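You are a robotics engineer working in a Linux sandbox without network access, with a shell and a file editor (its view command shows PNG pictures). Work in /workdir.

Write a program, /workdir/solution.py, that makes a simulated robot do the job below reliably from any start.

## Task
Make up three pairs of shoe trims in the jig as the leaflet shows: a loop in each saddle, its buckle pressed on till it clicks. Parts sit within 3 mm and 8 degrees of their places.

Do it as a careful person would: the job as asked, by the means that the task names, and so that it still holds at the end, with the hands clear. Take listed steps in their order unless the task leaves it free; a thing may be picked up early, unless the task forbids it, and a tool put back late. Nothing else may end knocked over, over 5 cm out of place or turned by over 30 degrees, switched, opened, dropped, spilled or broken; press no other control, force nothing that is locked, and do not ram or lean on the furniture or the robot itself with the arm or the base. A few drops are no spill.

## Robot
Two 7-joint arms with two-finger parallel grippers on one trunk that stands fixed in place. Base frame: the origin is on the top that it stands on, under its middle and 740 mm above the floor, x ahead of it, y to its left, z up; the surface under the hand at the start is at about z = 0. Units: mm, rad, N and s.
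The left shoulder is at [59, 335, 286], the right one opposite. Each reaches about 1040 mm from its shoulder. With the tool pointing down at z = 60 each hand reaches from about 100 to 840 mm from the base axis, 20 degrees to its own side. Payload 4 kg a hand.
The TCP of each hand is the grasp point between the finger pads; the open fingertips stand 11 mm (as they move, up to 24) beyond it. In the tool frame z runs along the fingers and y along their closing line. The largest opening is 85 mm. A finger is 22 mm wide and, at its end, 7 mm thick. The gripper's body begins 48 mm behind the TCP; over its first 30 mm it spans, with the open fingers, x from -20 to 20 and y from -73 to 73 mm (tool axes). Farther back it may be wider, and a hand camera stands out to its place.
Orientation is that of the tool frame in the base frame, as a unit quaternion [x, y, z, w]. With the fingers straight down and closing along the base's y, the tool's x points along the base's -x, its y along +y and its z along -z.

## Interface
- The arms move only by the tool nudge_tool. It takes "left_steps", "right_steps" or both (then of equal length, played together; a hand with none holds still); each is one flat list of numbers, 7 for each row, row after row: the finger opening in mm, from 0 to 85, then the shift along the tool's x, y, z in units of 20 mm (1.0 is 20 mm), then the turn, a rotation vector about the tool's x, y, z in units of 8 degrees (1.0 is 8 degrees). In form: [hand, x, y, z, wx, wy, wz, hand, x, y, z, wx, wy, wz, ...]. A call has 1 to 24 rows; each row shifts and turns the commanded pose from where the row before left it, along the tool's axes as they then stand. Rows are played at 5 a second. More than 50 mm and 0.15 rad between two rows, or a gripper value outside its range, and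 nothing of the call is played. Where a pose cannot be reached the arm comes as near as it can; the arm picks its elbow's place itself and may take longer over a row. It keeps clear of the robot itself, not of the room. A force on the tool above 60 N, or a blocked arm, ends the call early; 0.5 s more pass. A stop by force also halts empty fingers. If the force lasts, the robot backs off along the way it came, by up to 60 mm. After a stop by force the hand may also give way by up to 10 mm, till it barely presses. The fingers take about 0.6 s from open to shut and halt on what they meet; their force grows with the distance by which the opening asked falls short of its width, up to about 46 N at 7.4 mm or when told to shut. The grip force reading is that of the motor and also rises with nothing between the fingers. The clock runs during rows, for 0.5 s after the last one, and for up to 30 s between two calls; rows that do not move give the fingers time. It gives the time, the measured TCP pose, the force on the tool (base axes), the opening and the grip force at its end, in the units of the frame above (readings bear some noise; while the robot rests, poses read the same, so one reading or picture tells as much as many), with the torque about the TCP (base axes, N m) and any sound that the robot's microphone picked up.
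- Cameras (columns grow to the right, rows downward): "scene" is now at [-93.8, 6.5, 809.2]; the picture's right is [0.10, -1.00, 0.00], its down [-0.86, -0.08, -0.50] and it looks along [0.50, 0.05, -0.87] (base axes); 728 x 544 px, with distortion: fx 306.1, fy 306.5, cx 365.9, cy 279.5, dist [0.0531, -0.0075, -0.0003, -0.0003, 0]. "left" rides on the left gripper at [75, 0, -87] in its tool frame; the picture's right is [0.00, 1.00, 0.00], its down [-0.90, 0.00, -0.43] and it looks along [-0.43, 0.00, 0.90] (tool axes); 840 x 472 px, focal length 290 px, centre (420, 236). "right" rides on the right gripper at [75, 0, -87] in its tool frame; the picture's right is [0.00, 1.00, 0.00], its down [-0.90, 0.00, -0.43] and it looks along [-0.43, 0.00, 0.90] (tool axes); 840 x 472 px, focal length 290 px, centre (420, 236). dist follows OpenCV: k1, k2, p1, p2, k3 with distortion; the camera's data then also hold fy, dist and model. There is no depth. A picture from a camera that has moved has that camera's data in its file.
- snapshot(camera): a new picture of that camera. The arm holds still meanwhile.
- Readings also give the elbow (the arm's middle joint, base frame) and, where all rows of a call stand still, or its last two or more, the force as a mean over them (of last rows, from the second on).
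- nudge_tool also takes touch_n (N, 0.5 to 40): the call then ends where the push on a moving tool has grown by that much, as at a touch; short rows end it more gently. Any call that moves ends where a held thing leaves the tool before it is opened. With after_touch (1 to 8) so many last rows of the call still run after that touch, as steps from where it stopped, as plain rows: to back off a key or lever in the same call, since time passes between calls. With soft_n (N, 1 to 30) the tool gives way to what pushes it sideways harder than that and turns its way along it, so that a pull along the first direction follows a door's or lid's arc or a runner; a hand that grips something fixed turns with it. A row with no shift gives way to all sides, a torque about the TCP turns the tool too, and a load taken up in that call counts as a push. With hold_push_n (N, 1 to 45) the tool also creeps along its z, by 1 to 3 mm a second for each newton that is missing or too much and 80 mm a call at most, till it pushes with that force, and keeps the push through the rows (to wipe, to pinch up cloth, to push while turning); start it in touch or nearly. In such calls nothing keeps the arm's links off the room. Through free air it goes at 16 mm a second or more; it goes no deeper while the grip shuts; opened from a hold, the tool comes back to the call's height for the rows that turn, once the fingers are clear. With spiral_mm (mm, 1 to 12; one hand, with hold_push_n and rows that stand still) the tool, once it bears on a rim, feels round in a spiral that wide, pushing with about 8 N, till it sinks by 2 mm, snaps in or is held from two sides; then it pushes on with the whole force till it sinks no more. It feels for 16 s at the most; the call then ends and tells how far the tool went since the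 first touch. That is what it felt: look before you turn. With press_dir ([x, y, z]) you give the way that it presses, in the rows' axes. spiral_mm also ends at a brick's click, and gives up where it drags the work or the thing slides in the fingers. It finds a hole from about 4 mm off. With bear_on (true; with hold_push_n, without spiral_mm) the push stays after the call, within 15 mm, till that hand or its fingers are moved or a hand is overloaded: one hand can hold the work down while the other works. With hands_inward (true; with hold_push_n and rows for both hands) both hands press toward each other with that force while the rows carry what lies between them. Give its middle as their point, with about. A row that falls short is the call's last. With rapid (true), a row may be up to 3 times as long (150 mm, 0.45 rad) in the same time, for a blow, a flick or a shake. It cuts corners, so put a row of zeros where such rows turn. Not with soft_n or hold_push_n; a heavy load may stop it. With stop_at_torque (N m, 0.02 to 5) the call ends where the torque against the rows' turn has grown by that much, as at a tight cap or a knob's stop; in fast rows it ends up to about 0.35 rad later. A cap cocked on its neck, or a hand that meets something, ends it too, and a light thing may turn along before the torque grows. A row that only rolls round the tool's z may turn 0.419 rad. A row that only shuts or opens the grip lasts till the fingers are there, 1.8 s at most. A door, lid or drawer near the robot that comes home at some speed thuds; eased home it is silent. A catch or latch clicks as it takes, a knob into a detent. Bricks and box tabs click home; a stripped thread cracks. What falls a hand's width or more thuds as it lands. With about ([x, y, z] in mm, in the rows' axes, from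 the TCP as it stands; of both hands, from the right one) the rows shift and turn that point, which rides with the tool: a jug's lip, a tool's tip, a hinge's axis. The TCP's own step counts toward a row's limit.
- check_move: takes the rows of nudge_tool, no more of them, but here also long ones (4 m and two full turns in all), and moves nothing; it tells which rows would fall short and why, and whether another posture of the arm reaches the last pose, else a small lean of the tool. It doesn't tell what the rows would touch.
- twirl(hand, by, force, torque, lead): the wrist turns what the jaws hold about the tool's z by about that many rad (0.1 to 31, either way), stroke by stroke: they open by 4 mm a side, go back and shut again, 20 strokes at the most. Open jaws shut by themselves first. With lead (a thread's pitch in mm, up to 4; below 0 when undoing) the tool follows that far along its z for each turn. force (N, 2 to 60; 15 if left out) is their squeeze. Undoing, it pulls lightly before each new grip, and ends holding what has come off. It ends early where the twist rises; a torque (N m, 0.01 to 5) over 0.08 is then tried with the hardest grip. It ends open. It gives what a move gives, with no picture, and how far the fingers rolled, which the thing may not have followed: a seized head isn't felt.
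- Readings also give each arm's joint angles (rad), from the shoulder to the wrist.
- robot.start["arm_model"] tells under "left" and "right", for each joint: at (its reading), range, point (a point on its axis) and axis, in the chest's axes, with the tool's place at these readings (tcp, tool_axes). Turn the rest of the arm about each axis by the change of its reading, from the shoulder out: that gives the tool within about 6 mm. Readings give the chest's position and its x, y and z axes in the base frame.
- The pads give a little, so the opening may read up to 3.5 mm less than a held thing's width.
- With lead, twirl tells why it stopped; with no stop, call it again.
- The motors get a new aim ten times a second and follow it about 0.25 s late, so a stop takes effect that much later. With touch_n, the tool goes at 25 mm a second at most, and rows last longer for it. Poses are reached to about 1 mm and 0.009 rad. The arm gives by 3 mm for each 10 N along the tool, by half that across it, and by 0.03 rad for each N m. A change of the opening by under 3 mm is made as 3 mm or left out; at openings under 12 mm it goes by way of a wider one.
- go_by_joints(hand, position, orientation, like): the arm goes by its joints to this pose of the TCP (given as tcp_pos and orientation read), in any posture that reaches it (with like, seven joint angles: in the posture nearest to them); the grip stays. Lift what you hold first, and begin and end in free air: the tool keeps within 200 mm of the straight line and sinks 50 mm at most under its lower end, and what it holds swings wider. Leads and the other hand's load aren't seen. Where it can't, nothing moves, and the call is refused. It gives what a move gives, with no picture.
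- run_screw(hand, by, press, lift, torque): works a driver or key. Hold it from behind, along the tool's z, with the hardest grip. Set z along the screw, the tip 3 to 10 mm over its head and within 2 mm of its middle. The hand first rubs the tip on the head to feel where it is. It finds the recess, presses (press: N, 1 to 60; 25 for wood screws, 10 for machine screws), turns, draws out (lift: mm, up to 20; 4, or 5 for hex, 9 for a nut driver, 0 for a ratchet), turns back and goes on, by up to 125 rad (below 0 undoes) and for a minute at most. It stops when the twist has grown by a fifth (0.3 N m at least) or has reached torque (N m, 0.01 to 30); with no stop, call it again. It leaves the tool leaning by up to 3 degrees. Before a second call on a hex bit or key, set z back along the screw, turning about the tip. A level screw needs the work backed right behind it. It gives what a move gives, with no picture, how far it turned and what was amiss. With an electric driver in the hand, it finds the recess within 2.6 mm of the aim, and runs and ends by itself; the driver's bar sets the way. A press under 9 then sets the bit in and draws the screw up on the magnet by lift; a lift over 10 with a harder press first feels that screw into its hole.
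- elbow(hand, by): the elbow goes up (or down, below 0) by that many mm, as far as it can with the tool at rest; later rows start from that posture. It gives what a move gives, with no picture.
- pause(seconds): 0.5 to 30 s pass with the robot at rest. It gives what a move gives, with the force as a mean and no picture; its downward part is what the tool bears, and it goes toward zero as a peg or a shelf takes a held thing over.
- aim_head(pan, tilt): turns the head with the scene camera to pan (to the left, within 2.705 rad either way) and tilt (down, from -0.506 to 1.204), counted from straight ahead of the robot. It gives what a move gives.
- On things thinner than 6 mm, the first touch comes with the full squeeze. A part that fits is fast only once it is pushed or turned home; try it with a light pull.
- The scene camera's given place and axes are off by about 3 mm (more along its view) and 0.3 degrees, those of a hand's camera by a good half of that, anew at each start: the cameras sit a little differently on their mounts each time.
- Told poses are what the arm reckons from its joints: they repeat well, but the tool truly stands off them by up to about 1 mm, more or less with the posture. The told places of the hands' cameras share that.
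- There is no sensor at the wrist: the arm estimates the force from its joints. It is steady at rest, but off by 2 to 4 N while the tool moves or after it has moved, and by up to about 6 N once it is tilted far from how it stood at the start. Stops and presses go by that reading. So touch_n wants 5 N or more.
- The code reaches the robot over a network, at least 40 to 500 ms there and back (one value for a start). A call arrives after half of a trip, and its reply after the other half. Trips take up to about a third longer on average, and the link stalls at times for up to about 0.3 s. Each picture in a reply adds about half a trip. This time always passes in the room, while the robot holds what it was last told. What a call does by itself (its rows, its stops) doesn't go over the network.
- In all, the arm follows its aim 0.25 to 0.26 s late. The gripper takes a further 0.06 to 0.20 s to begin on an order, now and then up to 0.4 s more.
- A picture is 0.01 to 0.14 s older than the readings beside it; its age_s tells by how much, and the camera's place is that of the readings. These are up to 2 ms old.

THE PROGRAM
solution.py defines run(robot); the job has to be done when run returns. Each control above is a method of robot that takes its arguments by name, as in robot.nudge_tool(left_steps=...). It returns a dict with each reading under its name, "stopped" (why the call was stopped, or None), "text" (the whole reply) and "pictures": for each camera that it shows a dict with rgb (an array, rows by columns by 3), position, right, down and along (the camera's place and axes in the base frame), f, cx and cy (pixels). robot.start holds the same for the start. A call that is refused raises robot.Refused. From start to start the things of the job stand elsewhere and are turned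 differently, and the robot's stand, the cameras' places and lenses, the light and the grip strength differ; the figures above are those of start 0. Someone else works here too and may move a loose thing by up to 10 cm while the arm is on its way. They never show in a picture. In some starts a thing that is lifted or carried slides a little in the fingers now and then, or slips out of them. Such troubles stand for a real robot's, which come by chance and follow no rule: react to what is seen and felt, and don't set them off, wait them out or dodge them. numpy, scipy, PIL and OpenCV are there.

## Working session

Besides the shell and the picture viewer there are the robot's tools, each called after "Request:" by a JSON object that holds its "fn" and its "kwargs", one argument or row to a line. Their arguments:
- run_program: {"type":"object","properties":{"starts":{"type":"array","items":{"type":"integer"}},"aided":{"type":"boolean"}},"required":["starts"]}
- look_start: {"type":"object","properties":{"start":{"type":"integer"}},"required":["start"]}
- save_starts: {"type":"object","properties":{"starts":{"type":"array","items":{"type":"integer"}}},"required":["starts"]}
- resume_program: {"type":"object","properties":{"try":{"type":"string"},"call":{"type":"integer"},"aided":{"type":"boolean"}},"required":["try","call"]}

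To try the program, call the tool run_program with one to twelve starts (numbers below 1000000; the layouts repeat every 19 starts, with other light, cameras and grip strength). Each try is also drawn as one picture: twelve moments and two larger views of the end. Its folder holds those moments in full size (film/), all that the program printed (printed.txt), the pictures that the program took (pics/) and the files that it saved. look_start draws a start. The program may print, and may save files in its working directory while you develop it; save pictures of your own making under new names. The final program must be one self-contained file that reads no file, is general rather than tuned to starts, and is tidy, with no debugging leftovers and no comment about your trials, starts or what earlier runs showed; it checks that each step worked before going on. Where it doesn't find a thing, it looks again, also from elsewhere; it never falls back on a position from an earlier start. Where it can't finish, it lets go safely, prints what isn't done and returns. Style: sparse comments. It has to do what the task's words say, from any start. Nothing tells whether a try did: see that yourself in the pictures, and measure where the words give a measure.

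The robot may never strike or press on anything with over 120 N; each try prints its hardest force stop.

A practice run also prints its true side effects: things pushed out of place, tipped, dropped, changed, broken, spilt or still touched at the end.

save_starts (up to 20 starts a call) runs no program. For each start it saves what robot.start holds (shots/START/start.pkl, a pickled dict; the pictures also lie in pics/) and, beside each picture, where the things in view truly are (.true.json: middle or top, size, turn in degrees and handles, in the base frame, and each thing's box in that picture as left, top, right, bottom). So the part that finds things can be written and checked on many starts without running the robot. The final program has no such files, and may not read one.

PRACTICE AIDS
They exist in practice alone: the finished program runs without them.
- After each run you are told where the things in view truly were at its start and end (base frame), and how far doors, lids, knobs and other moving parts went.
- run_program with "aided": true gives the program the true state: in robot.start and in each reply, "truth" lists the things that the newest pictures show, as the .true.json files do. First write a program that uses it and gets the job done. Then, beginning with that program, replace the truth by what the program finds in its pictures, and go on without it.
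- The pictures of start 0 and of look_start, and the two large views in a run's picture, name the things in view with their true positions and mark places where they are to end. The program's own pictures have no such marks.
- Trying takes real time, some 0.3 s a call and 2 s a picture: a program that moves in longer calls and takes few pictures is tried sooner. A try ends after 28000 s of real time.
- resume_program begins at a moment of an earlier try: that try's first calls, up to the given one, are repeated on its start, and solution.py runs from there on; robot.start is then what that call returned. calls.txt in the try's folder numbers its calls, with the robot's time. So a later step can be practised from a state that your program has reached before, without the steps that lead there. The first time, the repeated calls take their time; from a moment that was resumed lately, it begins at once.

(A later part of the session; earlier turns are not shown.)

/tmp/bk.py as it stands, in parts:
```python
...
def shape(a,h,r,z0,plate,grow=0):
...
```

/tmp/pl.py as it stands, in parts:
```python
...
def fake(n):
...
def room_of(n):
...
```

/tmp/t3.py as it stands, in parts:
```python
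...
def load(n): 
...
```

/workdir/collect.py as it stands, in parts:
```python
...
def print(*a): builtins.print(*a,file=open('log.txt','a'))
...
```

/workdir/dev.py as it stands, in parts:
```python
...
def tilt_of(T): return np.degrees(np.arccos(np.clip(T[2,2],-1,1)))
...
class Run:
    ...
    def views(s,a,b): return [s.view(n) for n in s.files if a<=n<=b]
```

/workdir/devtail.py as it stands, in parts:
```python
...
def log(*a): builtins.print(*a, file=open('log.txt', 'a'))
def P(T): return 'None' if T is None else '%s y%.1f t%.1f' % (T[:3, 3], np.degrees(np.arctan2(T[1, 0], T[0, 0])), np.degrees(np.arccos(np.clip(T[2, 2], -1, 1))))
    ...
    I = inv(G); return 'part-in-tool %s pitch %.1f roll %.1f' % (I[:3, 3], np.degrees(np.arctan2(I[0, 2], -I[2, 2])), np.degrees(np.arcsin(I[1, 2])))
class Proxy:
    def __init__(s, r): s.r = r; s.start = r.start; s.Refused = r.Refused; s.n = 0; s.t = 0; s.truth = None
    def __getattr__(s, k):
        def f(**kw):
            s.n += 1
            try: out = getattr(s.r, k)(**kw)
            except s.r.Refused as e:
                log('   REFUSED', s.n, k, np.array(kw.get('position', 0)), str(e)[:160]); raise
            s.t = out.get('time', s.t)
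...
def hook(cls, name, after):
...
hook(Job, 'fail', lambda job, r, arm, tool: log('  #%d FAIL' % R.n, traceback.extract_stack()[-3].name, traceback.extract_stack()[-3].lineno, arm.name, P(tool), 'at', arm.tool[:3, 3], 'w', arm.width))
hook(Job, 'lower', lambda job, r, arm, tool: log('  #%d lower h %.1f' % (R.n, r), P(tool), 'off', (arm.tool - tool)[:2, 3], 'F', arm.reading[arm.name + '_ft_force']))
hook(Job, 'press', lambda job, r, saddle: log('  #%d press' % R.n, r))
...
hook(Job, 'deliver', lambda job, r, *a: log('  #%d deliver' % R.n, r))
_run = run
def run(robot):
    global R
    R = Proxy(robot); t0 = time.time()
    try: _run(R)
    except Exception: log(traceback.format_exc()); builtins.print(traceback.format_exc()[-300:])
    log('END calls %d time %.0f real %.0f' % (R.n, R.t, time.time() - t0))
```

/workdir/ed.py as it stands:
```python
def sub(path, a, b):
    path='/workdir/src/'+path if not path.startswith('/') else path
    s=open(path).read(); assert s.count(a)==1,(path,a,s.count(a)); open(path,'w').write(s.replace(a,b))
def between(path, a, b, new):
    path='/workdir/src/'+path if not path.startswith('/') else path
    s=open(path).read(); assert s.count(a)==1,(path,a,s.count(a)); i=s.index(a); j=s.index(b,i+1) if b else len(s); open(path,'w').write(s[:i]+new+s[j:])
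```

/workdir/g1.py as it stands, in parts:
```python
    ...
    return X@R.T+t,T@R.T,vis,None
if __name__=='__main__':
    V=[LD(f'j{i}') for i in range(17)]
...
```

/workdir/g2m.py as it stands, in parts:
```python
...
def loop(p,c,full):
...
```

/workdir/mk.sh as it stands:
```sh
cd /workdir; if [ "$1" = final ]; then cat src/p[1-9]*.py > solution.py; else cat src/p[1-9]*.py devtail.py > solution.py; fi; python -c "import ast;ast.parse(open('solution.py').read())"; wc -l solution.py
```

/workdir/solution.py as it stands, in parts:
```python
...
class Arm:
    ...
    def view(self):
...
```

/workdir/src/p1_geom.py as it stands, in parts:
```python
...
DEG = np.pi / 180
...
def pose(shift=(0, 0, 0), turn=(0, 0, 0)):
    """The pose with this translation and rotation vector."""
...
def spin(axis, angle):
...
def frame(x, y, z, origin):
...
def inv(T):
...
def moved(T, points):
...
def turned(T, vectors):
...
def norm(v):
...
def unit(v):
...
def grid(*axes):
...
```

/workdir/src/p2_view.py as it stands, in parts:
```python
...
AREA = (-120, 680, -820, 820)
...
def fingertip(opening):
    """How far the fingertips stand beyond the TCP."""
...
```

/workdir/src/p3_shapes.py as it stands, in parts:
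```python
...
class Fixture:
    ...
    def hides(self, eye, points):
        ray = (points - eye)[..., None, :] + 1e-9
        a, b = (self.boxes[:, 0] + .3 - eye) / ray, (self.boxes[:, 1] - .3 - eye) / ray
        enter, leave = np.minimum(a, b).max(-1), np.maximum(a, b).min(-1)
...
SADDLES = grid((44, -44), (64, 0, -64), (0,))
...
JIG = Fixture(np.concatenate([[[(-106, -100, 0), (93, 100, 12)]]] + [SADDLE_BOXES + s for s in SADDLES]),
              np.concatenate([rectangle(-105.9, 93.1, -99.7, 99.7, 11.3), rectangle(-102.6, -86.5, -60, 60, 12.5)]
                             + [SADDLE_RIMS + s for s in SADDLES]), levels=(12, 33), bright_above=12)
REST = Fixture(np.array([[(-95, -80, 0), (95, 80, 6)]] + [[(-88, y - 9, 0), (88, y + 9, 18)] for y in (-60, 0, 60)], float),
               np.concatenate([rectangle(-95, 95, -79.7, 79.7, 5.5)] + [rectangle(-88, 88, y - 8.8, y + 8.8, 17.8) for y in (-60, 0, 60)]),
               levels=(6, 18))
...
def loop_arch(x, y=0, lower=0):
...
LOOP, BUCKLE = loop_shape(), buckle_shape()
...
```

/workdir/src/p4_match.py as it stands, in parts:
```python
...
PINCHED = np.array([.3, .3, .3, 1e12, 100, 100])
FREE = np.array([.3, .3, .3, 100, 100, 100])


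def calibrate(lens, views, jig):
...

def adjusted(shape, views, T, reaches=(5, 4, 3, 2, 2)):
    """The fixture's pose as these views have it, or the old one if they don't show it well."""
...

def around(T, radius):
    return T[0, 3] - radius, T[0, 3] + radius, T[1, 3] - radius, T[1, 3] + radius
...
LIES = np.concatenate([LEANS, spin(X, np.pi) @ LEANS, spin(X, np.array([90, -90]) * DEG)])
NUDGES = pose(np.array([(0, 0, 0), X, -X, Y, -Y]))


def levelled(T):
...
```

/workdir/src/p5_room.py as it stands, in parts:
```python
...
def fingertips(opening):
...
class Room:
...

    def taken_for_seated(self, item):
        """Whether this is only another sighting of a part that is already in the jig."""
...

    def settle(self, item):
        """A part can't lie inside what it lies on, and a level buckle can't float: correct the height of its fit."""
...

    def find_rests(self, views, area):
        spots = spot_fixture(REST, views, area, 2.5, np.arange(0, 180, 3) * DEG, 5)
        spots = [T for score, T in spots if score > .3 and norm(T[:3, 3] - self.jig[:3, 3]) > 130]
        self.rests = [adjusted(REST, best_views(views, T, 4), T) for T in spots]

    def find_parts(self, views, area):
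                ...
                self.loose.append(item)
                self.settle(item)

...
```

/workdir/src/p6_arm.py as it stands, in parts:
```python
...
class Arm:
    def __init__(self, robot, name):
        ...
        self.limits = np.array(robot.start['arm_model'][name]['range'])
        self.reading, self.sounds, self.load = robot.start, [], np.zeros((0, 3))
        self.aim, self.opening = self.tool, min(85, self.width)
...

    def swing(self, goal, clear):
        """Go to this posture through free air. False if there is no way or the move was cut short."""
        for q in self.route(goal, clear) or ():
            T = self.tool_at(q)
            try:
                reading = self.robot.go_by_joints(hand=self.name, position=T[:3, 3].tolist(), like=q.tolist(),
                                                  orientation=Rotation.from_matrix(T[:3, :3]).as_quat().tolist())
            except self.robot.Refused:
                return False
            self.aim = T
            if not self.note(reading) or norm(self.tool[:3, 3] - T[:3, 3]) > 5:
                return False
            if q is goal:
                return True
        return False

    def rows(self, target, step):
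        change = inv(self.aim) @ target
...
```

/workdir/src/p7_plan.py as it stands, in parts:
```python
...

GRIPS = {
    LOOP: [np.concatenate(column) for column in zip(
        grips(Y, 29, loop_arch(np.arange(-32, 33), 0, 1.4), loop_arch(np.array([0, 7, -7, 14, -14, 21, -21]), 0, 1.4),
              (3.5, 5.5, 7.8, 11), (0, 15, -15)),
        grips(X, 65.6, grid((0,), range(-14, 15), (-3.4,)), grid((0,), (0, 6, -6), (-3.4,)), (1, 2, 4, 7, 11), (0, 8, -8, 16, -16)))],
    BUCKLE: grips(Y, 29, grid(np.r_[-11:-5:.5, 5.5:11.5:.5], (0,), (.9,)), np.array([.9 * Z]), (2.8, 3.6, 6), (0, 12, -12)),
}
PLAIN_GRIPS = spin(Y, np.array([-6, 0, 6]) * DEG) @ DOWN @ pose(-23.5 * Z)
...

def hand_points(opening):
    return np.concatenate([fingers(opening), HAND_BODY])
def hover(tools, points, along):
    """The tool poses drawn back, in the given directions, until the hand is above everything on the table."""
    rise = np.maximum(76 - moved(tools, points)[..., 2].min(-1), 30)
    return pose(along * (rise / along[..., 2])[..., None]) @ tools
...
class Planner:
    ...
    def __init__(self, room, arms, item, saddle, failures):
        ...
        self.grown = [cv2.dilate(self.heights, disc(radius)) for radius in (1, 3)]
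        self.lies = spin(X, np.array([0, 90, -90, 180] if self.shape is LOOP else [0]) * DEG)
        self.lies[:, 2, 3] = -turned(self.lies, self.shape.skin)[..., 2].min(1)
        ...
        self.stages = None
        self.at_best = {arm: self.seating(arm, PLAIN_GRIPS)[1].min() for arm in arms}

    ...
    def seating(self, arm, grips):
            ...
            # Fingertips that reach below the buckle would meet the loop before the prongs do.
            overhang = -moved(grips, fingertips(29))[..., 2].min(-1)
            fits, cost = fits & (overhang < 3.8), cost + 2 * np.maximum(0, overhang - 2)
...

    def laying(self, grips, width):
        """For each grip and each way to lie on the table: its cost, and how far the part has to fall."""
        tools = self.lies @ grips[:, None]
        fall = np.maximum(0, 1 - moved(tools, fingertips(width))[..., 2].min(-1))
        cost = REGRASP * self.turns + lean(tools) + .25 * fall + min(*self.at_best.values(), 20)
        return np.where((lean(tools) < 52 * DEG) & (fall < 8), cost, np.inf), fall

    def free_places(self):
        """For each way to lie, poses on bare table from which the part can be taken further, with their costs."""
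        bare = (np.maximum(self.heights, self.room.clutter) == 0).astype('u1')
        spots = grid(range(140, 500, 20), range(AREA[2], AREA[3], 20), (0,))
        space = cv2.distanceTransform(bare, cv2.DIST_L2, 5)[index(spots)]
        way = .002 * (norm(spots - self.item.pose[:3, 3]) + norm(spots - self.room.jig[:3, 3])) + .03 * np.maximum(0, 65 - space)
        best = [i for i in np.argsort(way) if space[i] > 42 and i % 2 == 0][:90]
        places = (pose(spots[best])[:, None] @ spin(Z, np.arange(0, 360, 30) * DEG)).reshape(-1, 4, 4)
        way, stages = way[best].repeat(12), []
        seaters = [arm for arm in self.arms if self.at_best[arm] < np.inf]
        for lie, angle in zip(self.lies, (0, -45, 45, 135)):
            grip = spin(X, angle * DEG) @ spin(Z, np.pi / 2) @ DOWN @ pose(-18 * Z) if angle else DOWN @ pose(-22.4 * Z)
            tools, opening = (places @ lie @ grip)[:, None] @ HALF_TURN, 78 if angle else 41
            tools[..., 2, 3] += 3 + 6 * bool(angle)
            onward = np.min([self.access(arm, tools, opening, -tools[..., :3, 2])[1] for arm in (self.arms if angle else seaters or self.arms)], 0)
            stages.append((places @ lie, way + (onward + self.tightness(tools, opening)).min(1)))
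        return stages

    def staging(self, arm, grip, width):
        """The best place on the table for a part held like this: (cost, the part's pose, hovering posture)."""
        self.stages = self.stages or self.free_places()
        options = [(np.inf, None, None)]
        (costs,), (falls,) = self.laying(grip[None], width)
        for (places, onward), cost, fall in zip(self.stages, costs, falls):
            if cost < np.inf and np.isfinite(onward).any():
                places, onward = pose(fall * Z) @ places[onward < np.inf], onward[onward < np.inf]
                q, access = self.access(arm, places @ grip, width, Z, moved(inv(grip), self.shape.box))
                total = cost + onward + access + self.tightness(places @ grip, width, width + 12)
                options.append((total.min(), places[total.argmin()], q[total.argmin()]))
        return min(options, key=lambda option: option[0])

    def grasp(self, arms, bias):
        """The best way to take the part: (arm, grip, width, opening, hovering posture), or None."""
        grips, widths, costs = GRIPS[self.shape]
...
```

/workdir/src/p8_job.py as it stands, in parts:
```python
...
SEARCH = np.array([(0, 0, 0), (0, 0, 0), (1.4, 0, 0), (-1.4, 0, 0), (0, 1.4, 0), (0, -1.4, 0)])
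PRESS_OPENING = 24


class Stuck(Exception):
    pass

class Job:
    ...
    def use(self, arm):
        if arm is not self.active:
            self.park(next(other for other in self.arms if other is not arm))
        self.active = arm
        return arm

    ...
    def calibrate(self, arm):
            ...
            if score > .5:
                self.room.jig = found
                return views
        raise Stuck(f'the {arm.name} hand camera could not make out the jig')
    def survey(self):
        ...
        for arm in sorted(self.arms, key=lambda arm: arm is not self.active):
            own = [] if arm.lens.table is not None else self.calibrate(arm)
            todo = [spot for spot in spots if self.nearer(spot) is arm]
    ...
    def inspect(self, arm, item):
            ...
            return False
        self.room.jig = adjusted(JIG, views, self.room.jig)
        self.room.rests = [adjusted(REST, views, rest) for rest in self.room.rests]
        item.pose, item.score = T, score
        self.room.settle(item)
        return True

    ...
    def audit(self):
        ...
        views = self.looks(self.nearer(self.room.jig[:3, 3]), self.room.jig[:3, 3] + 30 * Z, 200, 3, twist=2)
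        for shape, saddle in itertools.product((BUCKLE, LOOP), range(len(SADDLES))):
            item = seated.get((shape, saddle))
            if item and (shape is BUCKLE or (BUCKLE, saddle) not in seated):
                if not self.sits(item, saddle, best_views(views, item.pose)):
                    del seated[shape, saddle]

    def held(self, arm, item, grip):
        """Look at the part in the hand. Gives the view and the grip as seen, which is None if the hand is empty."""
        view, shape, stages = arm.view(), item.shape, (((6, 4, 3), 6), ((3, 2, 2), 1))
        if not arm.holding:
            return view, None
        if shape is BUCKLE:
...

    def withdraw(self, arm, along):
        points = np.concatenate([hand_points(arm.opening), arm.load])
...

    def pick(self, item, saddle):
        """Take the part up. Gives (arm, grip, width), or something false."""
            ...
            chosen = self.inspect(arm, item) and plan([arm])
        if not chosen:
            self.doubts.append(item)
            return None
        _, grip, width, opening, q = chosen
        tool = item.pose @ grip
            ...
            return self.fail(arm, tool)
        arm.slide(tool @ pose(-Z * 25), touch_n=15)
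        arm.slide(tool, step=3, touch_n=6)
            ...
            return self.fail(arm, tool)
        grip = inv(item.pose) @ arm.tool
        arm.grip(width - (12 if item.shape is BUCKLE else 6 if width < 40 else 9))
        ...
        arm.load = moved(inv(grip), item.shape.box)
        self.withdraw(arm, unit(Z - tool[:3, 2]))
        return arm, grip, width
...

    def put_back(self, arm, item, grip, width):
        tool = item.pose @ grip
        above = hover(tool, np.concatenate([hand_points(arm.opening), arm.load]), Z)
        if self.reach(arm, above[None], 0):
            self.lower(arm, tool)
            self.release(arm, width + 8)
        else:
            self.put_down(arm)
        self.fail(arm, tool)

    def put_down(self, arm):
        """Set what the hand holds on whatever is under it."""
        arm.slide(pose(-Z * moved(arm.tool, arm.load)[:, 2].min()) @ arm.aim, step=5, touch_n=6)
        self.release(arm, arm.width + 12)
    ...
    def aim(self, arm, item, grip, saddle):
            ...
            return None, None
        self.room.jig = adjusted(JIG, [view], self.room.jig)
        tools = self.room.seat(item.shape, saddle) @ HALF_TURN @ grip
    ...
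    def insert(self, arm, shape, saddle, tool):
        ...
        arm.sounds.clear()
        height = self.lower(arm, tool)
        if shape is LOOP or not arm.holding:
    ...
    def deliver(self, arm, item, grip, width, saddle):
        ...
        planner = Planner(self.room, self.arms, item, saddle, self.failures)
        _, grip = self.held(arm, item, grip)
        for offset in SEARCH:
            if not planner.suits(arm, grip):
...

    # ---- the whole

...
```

```bash
cd /workdir && cp -r src bak/src_b && cat > /tmp/e1.py <<'E'
exec(open('/workdir/ed.py').read())
# fixtures: several starts at once
sub('p3_shapes.py', """        ray = (points - eye)[..., None, :] + 1e-9
""", """        ray, eye = (points - eye)[..., None, :] + 1e-9, eye[..., None, :]
""")
between('p4_match.py', 'def adjusted(', 'def around(', '''def adjusted(shape, views, T, limit):
    """The fixture's pose as these views have it, or the given one if they don't show it well within the limit."""
    if not views:
        return T
    poses, scores = refine(shape, views, T @ NUDGES @ NUDGES, (4, 3, 2, 2), FLAT)
    scores[norm(poses[:, :3, 3] - T[:3, 3]) > limit] = 0
    return poses[scores.argmax()] if scores.max() > .3 else T


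''')
sub('p4_match.py', """NUDGES = pose(np.array([(0, 0, 0), X, -X, Y, -Y]))
""", "")
sub('p4_match.py', """FREE = np.array([.3, .3, .3, 100, 100, 100])
""", """FREE = np.array([.3, .3, .3, 100, 100, 100])
NUDGES = pose(np.array([(0, 0, 0), X, -X, Y, -Y]))
""")
between('p5_room.py', '    def settle(', '    def find_rests(', '''    def settle(self, item, views):
        """Correct the fit: a buckle with level ground under both ends lies flat, and no part lies inside what bears it."""
        heights, skin = self.heights([item, *self.loose]), item.shape.skin
        left, right = heights[index(moved(item.pose, np.array([25 * X, -25 * X])))]
        excess = item.pose[2, 3] + skin[:, 2].min() - left
        if item.shape is BUCKLE and left == right and abs(excess) < 4 and item.pose[2, 2] > np.cos(14 * DEG):
            starts = pose(-Z * excess) @ levelled(item.pose) @ NUDGES
            T, score = best_fit(BUCKLE, item.colour, views, starts, (((4, 3, 3, 2, 2), 1),), PLANAR)
            if score > .6 * item.score:
                item.pose = T
        item.pose = pose(Z * np.clip(-.3 - gap(cv2.erode(heights, disc(2)), moved(item.pose, skin)), 0, 3)) @ item.pose

''')
sub('p5_room.py', "best_views(views, T, 4), T) for", "best_views(views, T, 4), T, 7) for")
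sub('p5_room.py', "                self.settle(item)", "                self.settle(item, best_views(views, item.pose) or views[:1])")
between('p6_arm.py', '    def swing(', '    def rows(', '''    def swing(self, goal, clear):
        """Go to this posture through free air. False if there is no way or the move was cut short."""
        route = self.route(goal, clear)
        return route is not None and all(self.move_joints(q) for q in route)

    def move_joints(self, q, halvings=2):
        T = self.tool_at(q)
        try:
            reading = self.robot.go_by_joints(hand=self.name, position=T[:3, 3].tolist(), like=q.tolist(),
                                              orientation=Rotation.from_matrix(T[:3, :3]).as_quat().tolist())
        except self.robot.Refused:
            return halvings > 0 and all(self.move_joints(part, halvings - 1) for part in ((self.joints + q) / 2, q))
        self.aim = T
        return self.note(reading) and norm(self.tool[:3, 3] - T[:3, 3]) < 5

''')
sub('p6_arm.py', "self.reading, self.sounds, self.load = robot.start, [], np.zeros((0, 3))", "self.reading, self.sounds, self.load, self.jig = robot.start, [], np.zeros((0, 3)), None")

# planner
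sub('p7_plan.py', """        grips(Y, 29, loop_arch(np.arange(-32, 33), 0, 1.4), loop_arch(np.array([0, 7, -7, 14, -14, 21, -21]), 0, 1.4),
              (3.5, 5.5, 7.8, 11), (0, 15, -15)),
""", """        grips(Y, 29, loop_arch(np.arange(-32, 33), 0, 1.4), loop_arch(np.array([0, 7, -7, 14, -14, 21, -21]), 0, 1.4),
              (3.5, 5.5, 7.8, 11), (0, 15, -15)),
        grips(Y, 29, loop_arch(np.arange(-32, 33), 0, 1.4), grid((20, -20), (0,), (-7, -8.5)), (5.5, 7.8), (0,)),
""")
sub('p7_plan.py', """    BUCKLE: grips(Y, 29, grid(np.r_[-11:-5:.5, 5.5:11.5:.5], (0,), (.9,)), np.array([.9 * Z]), (2.8, 3.6, 6), (0, 12, -12)),
""", """    BUCKLE: [np.concatenate(column) for column in zip(
        grips(Y, 29, BUCKLE_RIM, np.array([.9 * Z]), (2.8, 3.6, 6), (0, 12, -12)),
        grips(Y, 29, BUCKLE_RIM, grid((5, -5, 8, -8), (0,), (-7.6, -8.2, -8.8)), (3.6,), (0,)))],
""")
sub('p7_plan.py', "GRIPS = {\n", "BUCKLE_RIM = grid(np.r_[-11:-5:.5, 5.5:11.5:.5], (0,), (.9,))\nGRIPS = {\n")
sub('p7_plan.py', '''def hand_points(''', '''def upward(tools):
    """The steepest direction in which the hand can move without its fingers closing in on what is between them."""
    return unit(Z - tools[..., 2, 1, None] * tools[..., :3, 1])


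def lowest(poses, points):
    return (poses[..., 2, :3] @ points.T).min(-1) + poses[..., 2, 3]


def ways_to_lie(shape):
    """Poses in which the part may be let go over the origin. It comes to lie face up from all but the last."""
    lies = pose(turn=np.concatenate([np.outer((0, 25, -25, 50, -50), X), np.outer((25, -25, 50, -50, 62, -62), Y), [180 * X]]) * DEG)
    touching = turned(lies, shape.skin)[..., 2] < lowest(lies, shape.skin)[:, None] + .05
    feet = touching @ shape.skin / touching.sum(1, keepdims=True)
    return pose(feet * [1, 1, 0]) @ lies @ pose(-feet)


def hand_points(''')
sub('p7_plan.py', "rise = np.maximum(76 - moved(tools, points)[..., 2].min(-1), 30)", "rise = np.maximum(76 - lowest(tools, points), 30)")
between('p7_plan.py', "        self.lies = spin(X, np.array([0, 90", "        self.at_best =", """        self.lies, self.stages = ways_to_lie(self.shape), None
""")
sub('p7_plan.py', "overhang = -moved(grips, fingertips(29))[..., 2].min(-1)", "overhang = -lowest(grips, fingertips(29))")
between('p7_plan.py', "    def laying(", None, '''    def laying(self, grips, width):
        """For each grip and each way to lie on the table: its cost, and how far the part has to fall."""
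        tools = self.lies @ grips[:, None]
        fall = np.maximum(0, np.maximum(1 - lowest(tools, fingertips(width)), 9 - lowest(tools, HAND_BODY)))
        cost = REGRASP * np.minimum(1 + .5 * np.arccos(self.lies[:, 2, 2]) ** 2, 4) + lean(tools) + .25 * fall + min(*self.at_best.values(), 20)
        return np.where((lean(tools) < 80 * DEG) & (fall < 8), cost, np.inf), fall

    def free_places(self):
        """Places on bare table, and what it costs to take the part further from there if it lies face up or face down."""
        bare = (np.maximum(self.heights, self.room.clutter) == 0).astype('u1')
        spots = grid(range(140, 500, 20), range(AREA[2], AREA[3], 20), (0,))
        space = cv2.distanceTransform(bare, cv2.DIST_L2, 5)[index(spots)]
        way = .002 * (norm(spots - self.item.pose[:3, 3]) + norm(spots - self.room.jig[:3, 3])) + .03 * np.maximum(0, 65 - space)
        best = [i for i in np.argsort(way) if space[i] > 42 and i % 2 == 0][:90]
        places = (pose(spots[best])[:, None] @ spin(Z, np.arange(0, 360, 30) * DEG)).reshape(-1, 4, 4)
        seaters, costs = [arm for arm in self.arms if self.at_best[arm] < np.inf] or self.arms, []
        for arms, grip in ((seaters, pose(Z * 28) @ DOWN @ HALF_TURN), (self.arms, pose(Z * 12 + X * 15) @ spin(Y, 56 * DEG) @ pose(Z * 22) @ DOWN[None])):
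            tools = places[:, None] @ grip
            onward = np.min([self.access(arm, tools, 41, Z)[1] for arm in arms], 0) + self.tightness(tools, 41)
            costs.append(way[best].repeat(12) + onward.min(1))
        return places, *costs

    def staging(self, arm, grip, width):
        """The best way to lay down a part held like this: (cost, tool pose, hovering posture, where the part ends)."""
        self.stages = self.stages or self.free_places()
        places, face_up, face_down = self.stages
        options = [(np.inf, None, None, None)]
        (costs,), (falls,) = self.laying(grip[None], width)
        for i in np.argsort(costs)[:min(3, np.isfinite(costs).sum())]:
            flipped = self.lies[i, 2, 2] < 0
            tools = pose(falls[i] * Z) @ places @ self.lies[i] @ grip
            q, access = self.access(arm, tools, width, upward(tools), moved(inv(grip), self.shape.box))
            total = costs[i] + (face_down if flipped else face_up) + access + self.tightness(tools, width, width + 12)
            k = total.argmin()
            options.append((total[k], tools[k], q[k], places[k] @ self.lies[-1 if flipped else 0]))
        return min(options, key=lambda option: option[0])

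    def grasp(self, arms, bias):
        """The best way to take the part: (arm, grip, width, opening, hovering posture), or None."""
        grips, widths, costs = GRIPS[self.shape]
        options = []
        for width, margin in itertools.product(np.unique(widths), (6.5, 4, 2.5)):
            chosen = (widths == width) & (lean(self.item.pose @ grips) < 62 * DEG)
            some, opening = grips[chosen], width + 2 * margin
            tools = self.item.pose @ some
            cost = costs[chosen] + lean(tools) + .25 * (6.5 - margin) + self.tightness(tools, width, width + margin, opening)
            laid = self.laying(some, width)[0].min(1)
            kept = np.argsort(cost + laid)[:min(np.isfinite(cost + laid).sum(), 900)]
            some, tools, cost, laid = some[kept], tools[kept], cost[kept], laid[kept]
            for arm in arms if len(some) else ():
                q, access = self.access(arm, tools, opening, upward(tools))
                direct = self.seating(arm, some)[1].min(1)
                for i in np.flatnonzero(access < np.inf):
                    options.append((cost[i] + access[i] + bias(arm), direct[i], laid[i] + 1, (arm, some[i], width, opening, q[i])))
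        options.sort(key=lambda option: option[0] + min(option[1:3]))
        best, weighed = (np.inf, None), []
        for cost, direct, laid, plan in options:
            if cost + min(direct, laid) > best[0] - .3 or len(weighed) > 25:
                break
            arm, grip, width = plan[:3]
            if direct > laid and not any(arm is other and norm(grip[:3, :3] - like[:3, :3]).max() < .15 for other, like in weighed):
                weighed.append((arm, grip))
                direct = min(direct, self.staging(arm, grip, width)[0])
            best = min(best, (cost + direct, plan), key=lambda option: option[0])
        return best[1]

    def shove(self, arm):
        """The best way to push the part into the open with the shut fingers: (start, end, hovering posture), or None."""
        skin = moved(self.item.pose, self.shape.skin[::13])
        centre, floor, steps = self.item.pose[:3, 3], skin[:, 2].min(), np.arange(0, 220, 4)
        core = centre + (skin - centre) * [.7, .7, 1] + Z * 2
        fixed = self.room.heights(self.room.loose)
        options = [(np.inf, None)]
        for heading, aside in itertools.product(spin(Z, np.arange(0, 360, 3) * DEG), (0, 4, -4)):
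            behind = ((skin - centre) @ heading[:3, 0]).min() - 15
            tool = pose([*centre[:2], floor + 1.2 + fingertip(0)]) @ heading @ pose([behind, aside, 0]) @ DOWN
            shifts = steps[:, None, None] * heading[:3, 0]
            free = (gap(self.grown[0], moved(tool, hand_points(0)) + shifts) > 0) & (gap(fixed, core + shifts) > 0)
            free &= gap(self.room.clutter, skin + shifts + Z * 9) > 0
            out = self.grown[1][index(skin + shifts)].max(1) == 0
            ends = np.flatnonzero(np.cumprod(free) * (steps > 15))
            if len(ends):
                end = ends[out[ends].argmax()] if out[ends].any() else ends[:10][-1]
                tools = tool @ HALF_TURN
                q, cost = self.access(arm, tools, 0, Z)
                cost += posture(arm, pose(shifts[end, 0]) @ tools, self.room_for(tools))[1] + steps[end] / 60 + 8 * (not out[end]) + .1 * abs(aside)
                i = cost.argmin()
                options.append((cost[i], (tools[i], pose(shifts[end, 0]) @ tools[i], q[i])))
        return min(options, key=lambda option: option[0])[1]
''')
sub('p7_plan.py', "self.room_for(tools))[1] + steps[end] / 60 + 8 * (not out[end]) + .1 * abs(aside)", "tools)[1] + steps[end] / 60 + 8 * (not out[end]) + .1 * abs(aside)")

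# job
sub('p8_job.py', """            self.park(next(other for other in self.arms if other is not arm))
""", """            self.park(next(other for other in self.arms if other is not arm))
            self.room.jig = self.room.jig if arm.jig is None else arm.jig
""")
sub('p8_job.py', "                self.room.jig = found\n", "                self.room.jig = arm.jig = found\n")
sub('p8_job.py', "own = [] if arm.lens.table is not None else self.calibrate(arm)", "own = self.calibrate(arm) if arm.jig is None else []")
sub('p8_job.py', """        self.room.jig = adjusted(JIG, views, self.room.jig)
        self.room.rests = [adjusted(REST, views, rest) for rest in self.room.rests]
        item.pose, item.score = T, score
        self.room.settle(item)
""", """        self.room.jig = adjusted(JIG, views, arm.jig, 2.5)
        self.room.rests = [adjusted(REST, views, rest, 7) for rest in self.room.rests]
        item.pose, item.score = T, score
        self.room.settle(item, views)
""")
sub('p8_job.py', """                self.room.jig = adjusted(JIG, views, self.room.jig)
                starts""", """                self.room.jig = adjusted(JIG, views, self.active.jig, 2.5)
                starts""")
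sub('p8_job.py', "adjusted(JIG, [view], self.room.jig)", "adjusted(JIG, [view], arm.jig, 2.5)")
between('p8_job.py', "        for shape, saddle in itertools.product((BUCKLE, LOOP)", "    def held(", '''        for shape, saddle in itertools.product((BUCKLE, LOOP), range(len(SADDLES))):
            item, near = seated.get((shape, saddle)), best_views(views, self.room.seat(shape, saddle))
            if item and (shape is BUCKLE or not self.covered(saddle, near)) and not self.sits(item, saddle, near):
                del seated[shape, saddle]

    def covered(self, saddle, views):
        """Whether a buckle hides this saddle's loop."""
        return (BUCKLE, saddle) in self.room.seated or len(views) > 0 and any(
            item.shape is BUCKLE and item.distance(self.room.seat(BUCKLE, saddle)) < 30 for item in self.room.loose)

''')
sub('p8_job.py', "            item, near = seated.get((shape, saddle)), best_views(views, self.room.seat(shape, saddle))\n            if item and (shape is BUCKLE or not self.covered(saddle, near)) and not self.sits(item, saddle, near):",
 "            item, near = seated.get((shape, saddle)), best_views(views, self.room.seat(shape, saddle))\n            if item and (shape is BUCKLE or not self.room.covered(saddle)) and not self.sits(item, saddle, near):")
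between('p8_job.py', "    def covered(", "    def held(", "")
sub('p5_room.py', "    def taken_for_seated(", '''    def covered(self, saddle):
        """Whether a buckle hides this saddle's loop."""
        return any(item.shape is BUCKLE and item.distance(self.seat(BUCKLE, saddle)) < 30 for item in [*self.loose, *self.seated.values()])

    def taken_for_seated(''')
between('p8_job.py', "    def withdraw(", "    def pick(", '''    def withdraw(self, arm):
        points = np.concatenate([hand_points(arm.opening), arm.load])
        return arm.slide(hover(arm.aim, points, upward(arm.aim)), step=12)

    def release(self, arm, opening):
        arm.grip(min(85, opening))
        arm.load, arm.aim = arm.load[:0], arm.tool
        self.withdraw(arm)

    def descend(self, arm, tool, beyond=0):
        """Bring the hand down to this pose, or a little beyond, until it touches. Gives how far above it the hand stands then."""
        arm.slide(pose(upward(tool) * 16) @ tool, step=10, touch_n=15)
        arm.slide(pose(upward(tool) * -beyond) @ tool, step=2, touch_n=6)
        return arm.tool[2, 3] - tool[2, 3]

    def shove(self, arm, item, saddle):
        """Push a part that can't be gripped to where there is room for the fingers."""
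        plan = Planner(self.room, self.arms, item, saddle, self.failures).shove(arm)
        if plan:
            start, end, q = plan
            self.use(arm).grip(0)
            if arm.swing(q, self.clear(arm)) and arm.can_slide(start):
                if self.descend(arm, start) < 2 and arm.can_slide(end):
                    arm.slide(end, step=8, touch_n=12)
                    item.pose = pose((arm.tool - start)[:3, 3]) @ item.pose
                    arm.slide(pose(-5 * unit((end - start)[:3, 3])) @ arm.aim)
                self.withdraw(arm)
            self.fail(arm, start)
        return plan

''')
between('p8_job.py', "        if not chosen:\n            self.doubts.append(item)", "        _, grip, width, opening, q = chosen", '''        if not chosen or sum(item.distance(T) < 65 for _, T in self.failures) % 4 == 3:
            if item in self.room.loose and self.shove(arm, item, saddle):
                return None
        if not chosen:
            self.doubts.append(item)
            return None
''')
between('p8_job.py', "        arm.slide(tool @ pose(-Z * 25), touch_n=15)", "        grip = inv(item.pose) @ arm.tool", '''        if self.descend(arm, tool) > 3:
            self.withdraw(arm)
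            return self.fail(arm, tool)
''')
between('p8_job.py', "        self.withdraw(arm, unit(Z - tool[:3, 2]))", "    def put_back(", '''        self.withdraw(arm)
        return arm, grip, width

    def lay_aside(self, arm, item, grip, width, planner):
        """Put the part on bare table, to be taken again in a better way."""
        for _ in range(5):
            cost, tool, q, place = planner.staging(arm, grip, width)
            if cost == np.inf or not arm.holding:
                break
            if arm.swing(q, self.clear(arm)) and arm.can_slide(tool):
                if self.descend(arm, tool, 3) < 8 and arm.holding:
                    item.pose = place
                    return self.release(arm, width + 12)
                self.withdraw(arm)
            self.fail(arm, tool)
        self.put_back(arm, item, grip, width)

''')
between('p8_job.py', "    def put_back(", "    def put_down(", '''    def put_back(self, arm, item, grip, width):
        tool = item.pose @ grip
        above = hover(tool, np.concatenate([hand_points(arm.opening), arm.load]), upward(tool))
        if not arm.holding:
            arm.load, self.stale = arm.load[:0], True
        elif self.reach(arm, above[None], 0):
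            self.descend(arm, tool, 3)
            self.release(arm, width + 8)
        else:
            self.put_down(arm)
        self.fail(arm, tool)

''')
sub('p8_job.py', "height = self.lower(arm, tool)", "height = self.descend(arm, tool, 3)")
between('p8_job.py', "        _, grip = self.held(arm, item, grip)\n", "    # ---- the whole", '''        taken, grip = grip, self.held(arm, item, grip)[1]

        def good():
            # One view can't tell how a buckle that has slid now sits in the fingers.
            return planner.suits(arm, grip) and (item.shape is LOOP or norm(inv(grip)[:3, 3] - inv(taken)[:3, 3]) < 2.2)

        for offset in SEARCH:
            if not good():
                break
            (q,), (cost,) = planner.seating(arm, grip[None])
            if not arm.swing(q[cost.argmin()], self.clear(arm)):
                grip = grip if arm.holding else None
                self.fail(arm, arm.tool_at(q[cost.argmin()]))
                continue
            grip, tool = self.aim(arm, item, grip, saddle)
            if not good():
                break
            if not arm.can_slide(tool):
                self.fail(arm, tool)
            elif self.insert(arm, item.shape, saddle, pose(turned(self.room.jig, offset)) @ tool):
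                self.release(arm, 40)
                return True
            else:
                self.withdraw(arm)
        if arm.holding and grip is not None:
            self.lay_aside(arm, item, grip, width, planner)
        else:
            arm.load, self.stale = arm.load[:0], True
        return False

    def press(self, saddle):
        """Press the buckle with both fingertips, harder and harder. True if it clicks."""
        for arm in sorted(self.arms, key=lambda arm: arm is not self.active):
            self.use(arm).grip(PRESS_OPENING)
            tools = self.room.seat(BUCKLE, saddle) @ PRESSES
            q, cost = posture(arm, tools, hover(tools, hand_points(PRESS_OPENING), Z))
            for i in np.argsort(cost + 20 * lean(tools))[:min(4, np.isfinite(cost).sum())]:
                if arm.swing(q[i], self.clear(arm)) and arm.can_slide(tools[i]):
                    arm.sounds.clear()
                    self.descend(arm, tools[i], 3)
                    for force in (14, 22, 30, 38, 45):
                        if not arm.clicked() and abs(arm.tool[2, 3] - tools[i, 2, 3]) < 5:
                            arm.push(force)
                    arm.push(2)
                    self.withdraw(arm)
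                    if arm.clicked():
                        self.snapped.add(saddle)
                    return arm.clicked()
        return False

''')
sub('p8_job.py', "PRESS_OPENING = 24\n", """PRESS_OPENING = 24
# Tool poses for pressing, in the buckle's frame. Leaning about the centre of its arch keeps both fingertips on it.
PRESSES = (pose(-63 * Z) @ spin(Y, np.arange(-8, 9, 2) * DEG)[:, None] @ pose(67 * Z) @ spin(Z, np.pi / 2) @ HALF_TURN @ DOWN
           @ pose(-Z * fingertip(PRESS_OPENING))).reshape(-1, 4, 4)
""")
E
python /tmp/e1.py && grep -n "withdraw(arm, \|self.lower" src/*.py; sed -i "s/hook(Job, 'lower', lambda job, r, arm, tool:/hook(Job, 'descend', lambda job, r, arm, tool, *a:/" devtail.py && sh mk.sh && cat > /tmp/t1.py <<'E'
exec(open('/tmp/pl.py').read().split("if __name__")[0])
for sh in (LOOP,BUCKLE):
    print(sh.name,len(GRIPS[sh][0]), sh.skin.min(0), sh.skin.max(0)); print(ways_to_lie(sh)[:,:3,3])
d,room=room_of(1); r=fake(1); arms=[Arm(r,'left'),Arm(r,'right')]
def show(it,k):
    t0=time.time(); P=Planner(room,arms,it,k,[]); p=P.grasp(arms,lambda a:0)
    if p is None: print('NONE',it.shape.name,it.pose[:3,3],time.time()-t0); return
    arm,G,w,o,q=p; di=P.seating(arm,G[None])[1].min(); T=it.pose@G
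    i=np.abs(GRIPS[it.shape][0]-G).sum((1,2)).argmin()
    s=f'{it.shape.name} {it.pose[:3,3]} t{tilt_of(it.pose):.0f} {arm.name} w{w:.0f} m{(o-w)/2} lean {lean(T)/DEG:.0f} camup {T[2,0]:.1f} gcost {GRIPS[it.shape][2][i]:.1f} tip {lowest(T,fingertips(w)):.1f} body {lowest(T,HAND_BODY):.0f} tight {P.tightness(T[None],w,o)[0]:.1f} direct {di:.1f}'
    if di==np.inf:
        c,tool,_,pl=P.staging(arm,G,w); s+=f' stage {c:.1f} {pl[:3,3].round()} t{tilt_of(pl):.0f} release tilt {tilt_of(tool@inv(G)):.0f} lean {lean(tool)/DEG:.0f} low {lowest(tool@inv(G),it.shape.skin):.1f} body {lowest(tool,HAND_BODY):.0f}'
    print(s,'%.1fs'%(time.time()-t0))
for it in room.loose:
    if it.shape is LOOP: show(it,WANTED[LOOP].index(it.colour))
for sh,c in((LOOP,'red'),(BUCKLE,'gold')):
  for xy,yaw in(((380,-30),20),((400,-300),100),((150,480),0)):
    it=Item(sh,c,pose([*xy,0],Z*yaw*DEG)@ways_to_lie(sh)[-1]); show(it,2)
E
python /tmp/t1.py
```

```text
1555 solution.py
loop 19404 [-32.8 -14.5  -6. ] [32.8 14.5  6. ]
[[  0.     0.     6.  ]
 [  0.    -3.89  11.57]
 [  0.     3.89  11.57]
 [  0.    -9.78  14.96]
 [  0.     9.78  14.96]
 [  5.61   0.    19.3 ]
 [ -5.61   0.    19.3 ]
 [ 16.31   0.    28.98]
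 [-16.31   0.    28.98]
 [ 22.7    0.    31.78]
 [-22.7    0.    31.78]
 [  0.     0.     5.99]]
buckle 1952 [-27.61 -14.48  -4.65] [27.61 14.48  3.8 ]
[[  0.     0.     4.65]
 [  0.    -2.63   7.98]
 [  0.     2.63   7.98]
 [  0.    -6.15  11.77]
 [  0.     6.15  11.77]
 [  4.55   0.    15.87]
 [ -4.55   0.    15.87]
 [ 13.42   0.    24.12]
 [-13.42   0.    24.12]
 [ 18.75   0.    26.55]
 [-18.75   0.    26.55]
 [  0.     0.     3.79]]
loop [443.18 380.33   4.94] t1 left w29 m6.5 lean 1 camup -0.0 gcost 0.0 tip 1.5 body 73 tight 0.0 direct 0.3 0.5s
loop [207.62 237.8    8.4 ] t11 left w29 m2.5 lean 20 camup -0.3 gcost 1.4 tip 0.6 body 63 tight 0.3 direct 1.4 0.4s
loop [167.83 397.03   5.05] t2 left w29 m6.5 lean 24 camup -0.4 gcost 0.9 tip 1.2 body 62 tight 0.0 direct 1.4 0.4s
loop [206.52  36.01  18.07] t0 right w66 m6.5 lean 0 camup -0.0 gcost 1.7 tip 12.5 body 78 tight 0.7 direct inf stage 6.4 [140.  20.   6.] t0 release tilt 0 lean 0 low 0.4 body 66 0.7s
loop [353.12 212.52  10.27] t152 left w66 m6.5 lean 38 camup -0.6 gcost 1.3 tip 5.6 body 34 tight 0.3 direct inf stage 11.5 [380. -60.   6.] t0 release tilt 50 lean 64 low 5.2 body 9 0.6s
loop [166.63 131.89   6.44] t178 left w29 m6.5 lean 60 camup 0.9 gcost 2.0 tip 0.7 body 12 tight 0.3 direct inf stage 10.6 [140.  60.   6.] t0 release tilt 62 lean 58 low 0.0 body 20 0.8s
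loop [380.   -30.     5.99] t180 right w66 m6.5 lean 0 camup -0.0 gcost 0.0 tip 5.4 body 71 tight 0.0 direct inf stage 21.2 [380. -60.   6.] t180 release tilt 180 lean 0 low -0.0 body 71 0.6s
loop [ 400.   -300.      5.99] t180 right w29 m6.5 lean 60 camup 0.9 gcost 2.0 tip 1.1 body 13 tight 0.1 direct inf stage 10.3 [ 380. -220.    6.] t0 release tilt 62 lean 58 low 0.0 body 20 0.7s
loop [150.   480.     5.99] t180 left w29 m6.5 lean 60 camup 0.9 gcost 2.0 tip 1.1 body 13 tight 4.1 direct inf stage 11.2 [480. 460.   6.] t0 release tilt 62 lean 58 low 0.0 body 20 0.8s
NONE buckle [380.   -30.     3.79] 0.042723894119262695
buckle [ 400.   -300.      3.79] t180 right w29 m6.5 lean 60 camup 0.9 gcost 2.4 tip 0.7 body 13 tight 0.3 direct inf stage 11.6 [ 380. -220.    5.] t0 release tilt 62 lean 58 low 5.4 body 9 0.4s
buckle [150.   480.     3.79] t180 left w29 m6.5 lean 60 camup 0.9 gcost 2.4 tip 0.7 body 13 tight 4.3 direct inf stage 12.6 [460. 460.   5.] t0 release tilt 62 lean 58 low 5.4 body 9 0.4s
```

```bash
cd /workdir && cat > /tmp/t2.py <<'E'
exec(open('/tmp/t1.py').read().split("for it in room.loose")[0].replace("print(sh.name","pass#"))
it=Item(BUCKLE,'gold',pose([380,-30,0],Z*20*DEG)@ways_to_lie(BUCKLE)[-1]); P=Planner(room,arms,it,2,[])
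G,W,C=GRIPS[BUCKLE]; ch=lean(it.pose@G)<62*DEG; T=it.pose@G[ch]
ti=P.tightness(T,29,35,42); la=P.laying(G[ch],29)[0].min(1); print(ch.sum(),np.isfinite(ti).sum(),np.isfinite(la).sum(),P.at_best, room.jig[:3,3])
print(P.heights[index(grid(range(340,460,10),(-30,),(0,)))])
E
python /tmp/t2.py
```

```text
390 0 142 {<__main__.Arm object at 0x7f49609cf4d0>: np.float64(0.27662683583789016), <__main__.Arm object at 0x7f4960482ad0>: np.float64(0.08808304005858363)} [312.28  98.52   0.  ]
[ 0.    0.    0.    0.    0.    0.    0.    0.    0.    0.   12.59 34.59]
```

```bash
cd /workdir && python - <<'E'
exec(open('/workdir/ed.py').read())
sub('/workdir/devtail.py', "            s.n += 1\n", "            s.n += 1\n            if s.t > LIMIT: raise KeyboardInterrupt\n")
sub('/workdir/devtail.py', "    except Exception: log(traceback.format_exc()); builtins", "    except KeyboardInterrupt: log('ABORT')\n    except Exception: log(traceback.format_exc()); builtins")
sub('/workdir/devtail.py', "class Proxy:", "LIMIT, CHAOS = 2600, 0\nclass Proxy:")
sub('/workdir/devtail.py', "np.array(kw.get('position', 0)), str(e)[:160]); raise", "np.array(kw.get('position', 0)), kw.get('hand'), np.array(kw.get('like', 0)), str(e)[:60]); raise")
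sub('/workdir/devtail.py', "_run = run\n", '''hook(Job, 'shove', lambda job, r, arm, item, *a: log('  #%d SHOVE' % R.n, r and (P(r[0]), r[1][:3, 3]), 'part', P(item.pose)))
_deliver = Job.deliver
def chaos_deliver(job, arm, item, grip, width, saddle):
    if RNG.random() < CHAOS * (1 if item.shape is BUCKLE else .35):
        planner = Planner(job.room, job.arms, item, saddle, job.failures)
        (q,), (cost,) = planner.seating(arm, grip[None]); f = np.clip(RNG.uniform(-.25, 1.4), 0, 1)
        if cost.min() < np.inf:
            arm.swing(arm.joints + f * (q[cost.argmin()] - arm.joints), job.clear(arm))
            arm.slide(pose(RNG.normal(0, 1, 3) * [4, 4, 0] - Z * (RNG.uniform(0, 25) if f in (0, 1) else 0)) @ arm.aim @ spin(Y, RNG.normal(0, .15)))
            o = arm.opening; arm.grip(width + 4); arm.grip(o)
            arm.view(); ts = [t for t in R.truth or () if t['name'][-4:] == item.shape.name[-4:]]
            t = min(ts, key=lambda t: norm(arm.tool[:2, 3] - t['centre'][:2])) if ts else {}
            log('  #%d CHAOS f %.2f at' % (R.n, f, ), arm.tool[:3, 3], 'now', t and (moved(inv(job.room.jig), np.array([t['centre']]))[0], t['yaw'], t['tilt']))
    return _deliver(job, arm, item, grip, width, saddle)
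Job.deliver = chaos_deliver
_run = run
''')
sub('/workdir/devtail.py', "    global R\n", "    global R, RNG\n    RNG = np.random.default_rng(int(robot.start['pictures']['scene']['rgb'].sum()))\n")
E
sh mk.sh && tail -5 solution.py
```

```text
1574 solution.py
    try: _run(R)
    except KeyboardInterrupt: log('ABORT')
    except Exception: log(traceback.format_exc()); builtins.print(traceback.format_exc()[-300:])
    log('END calls %d time %.0f real %.0f' % (R.n, R.t, time.time() - t0))
```

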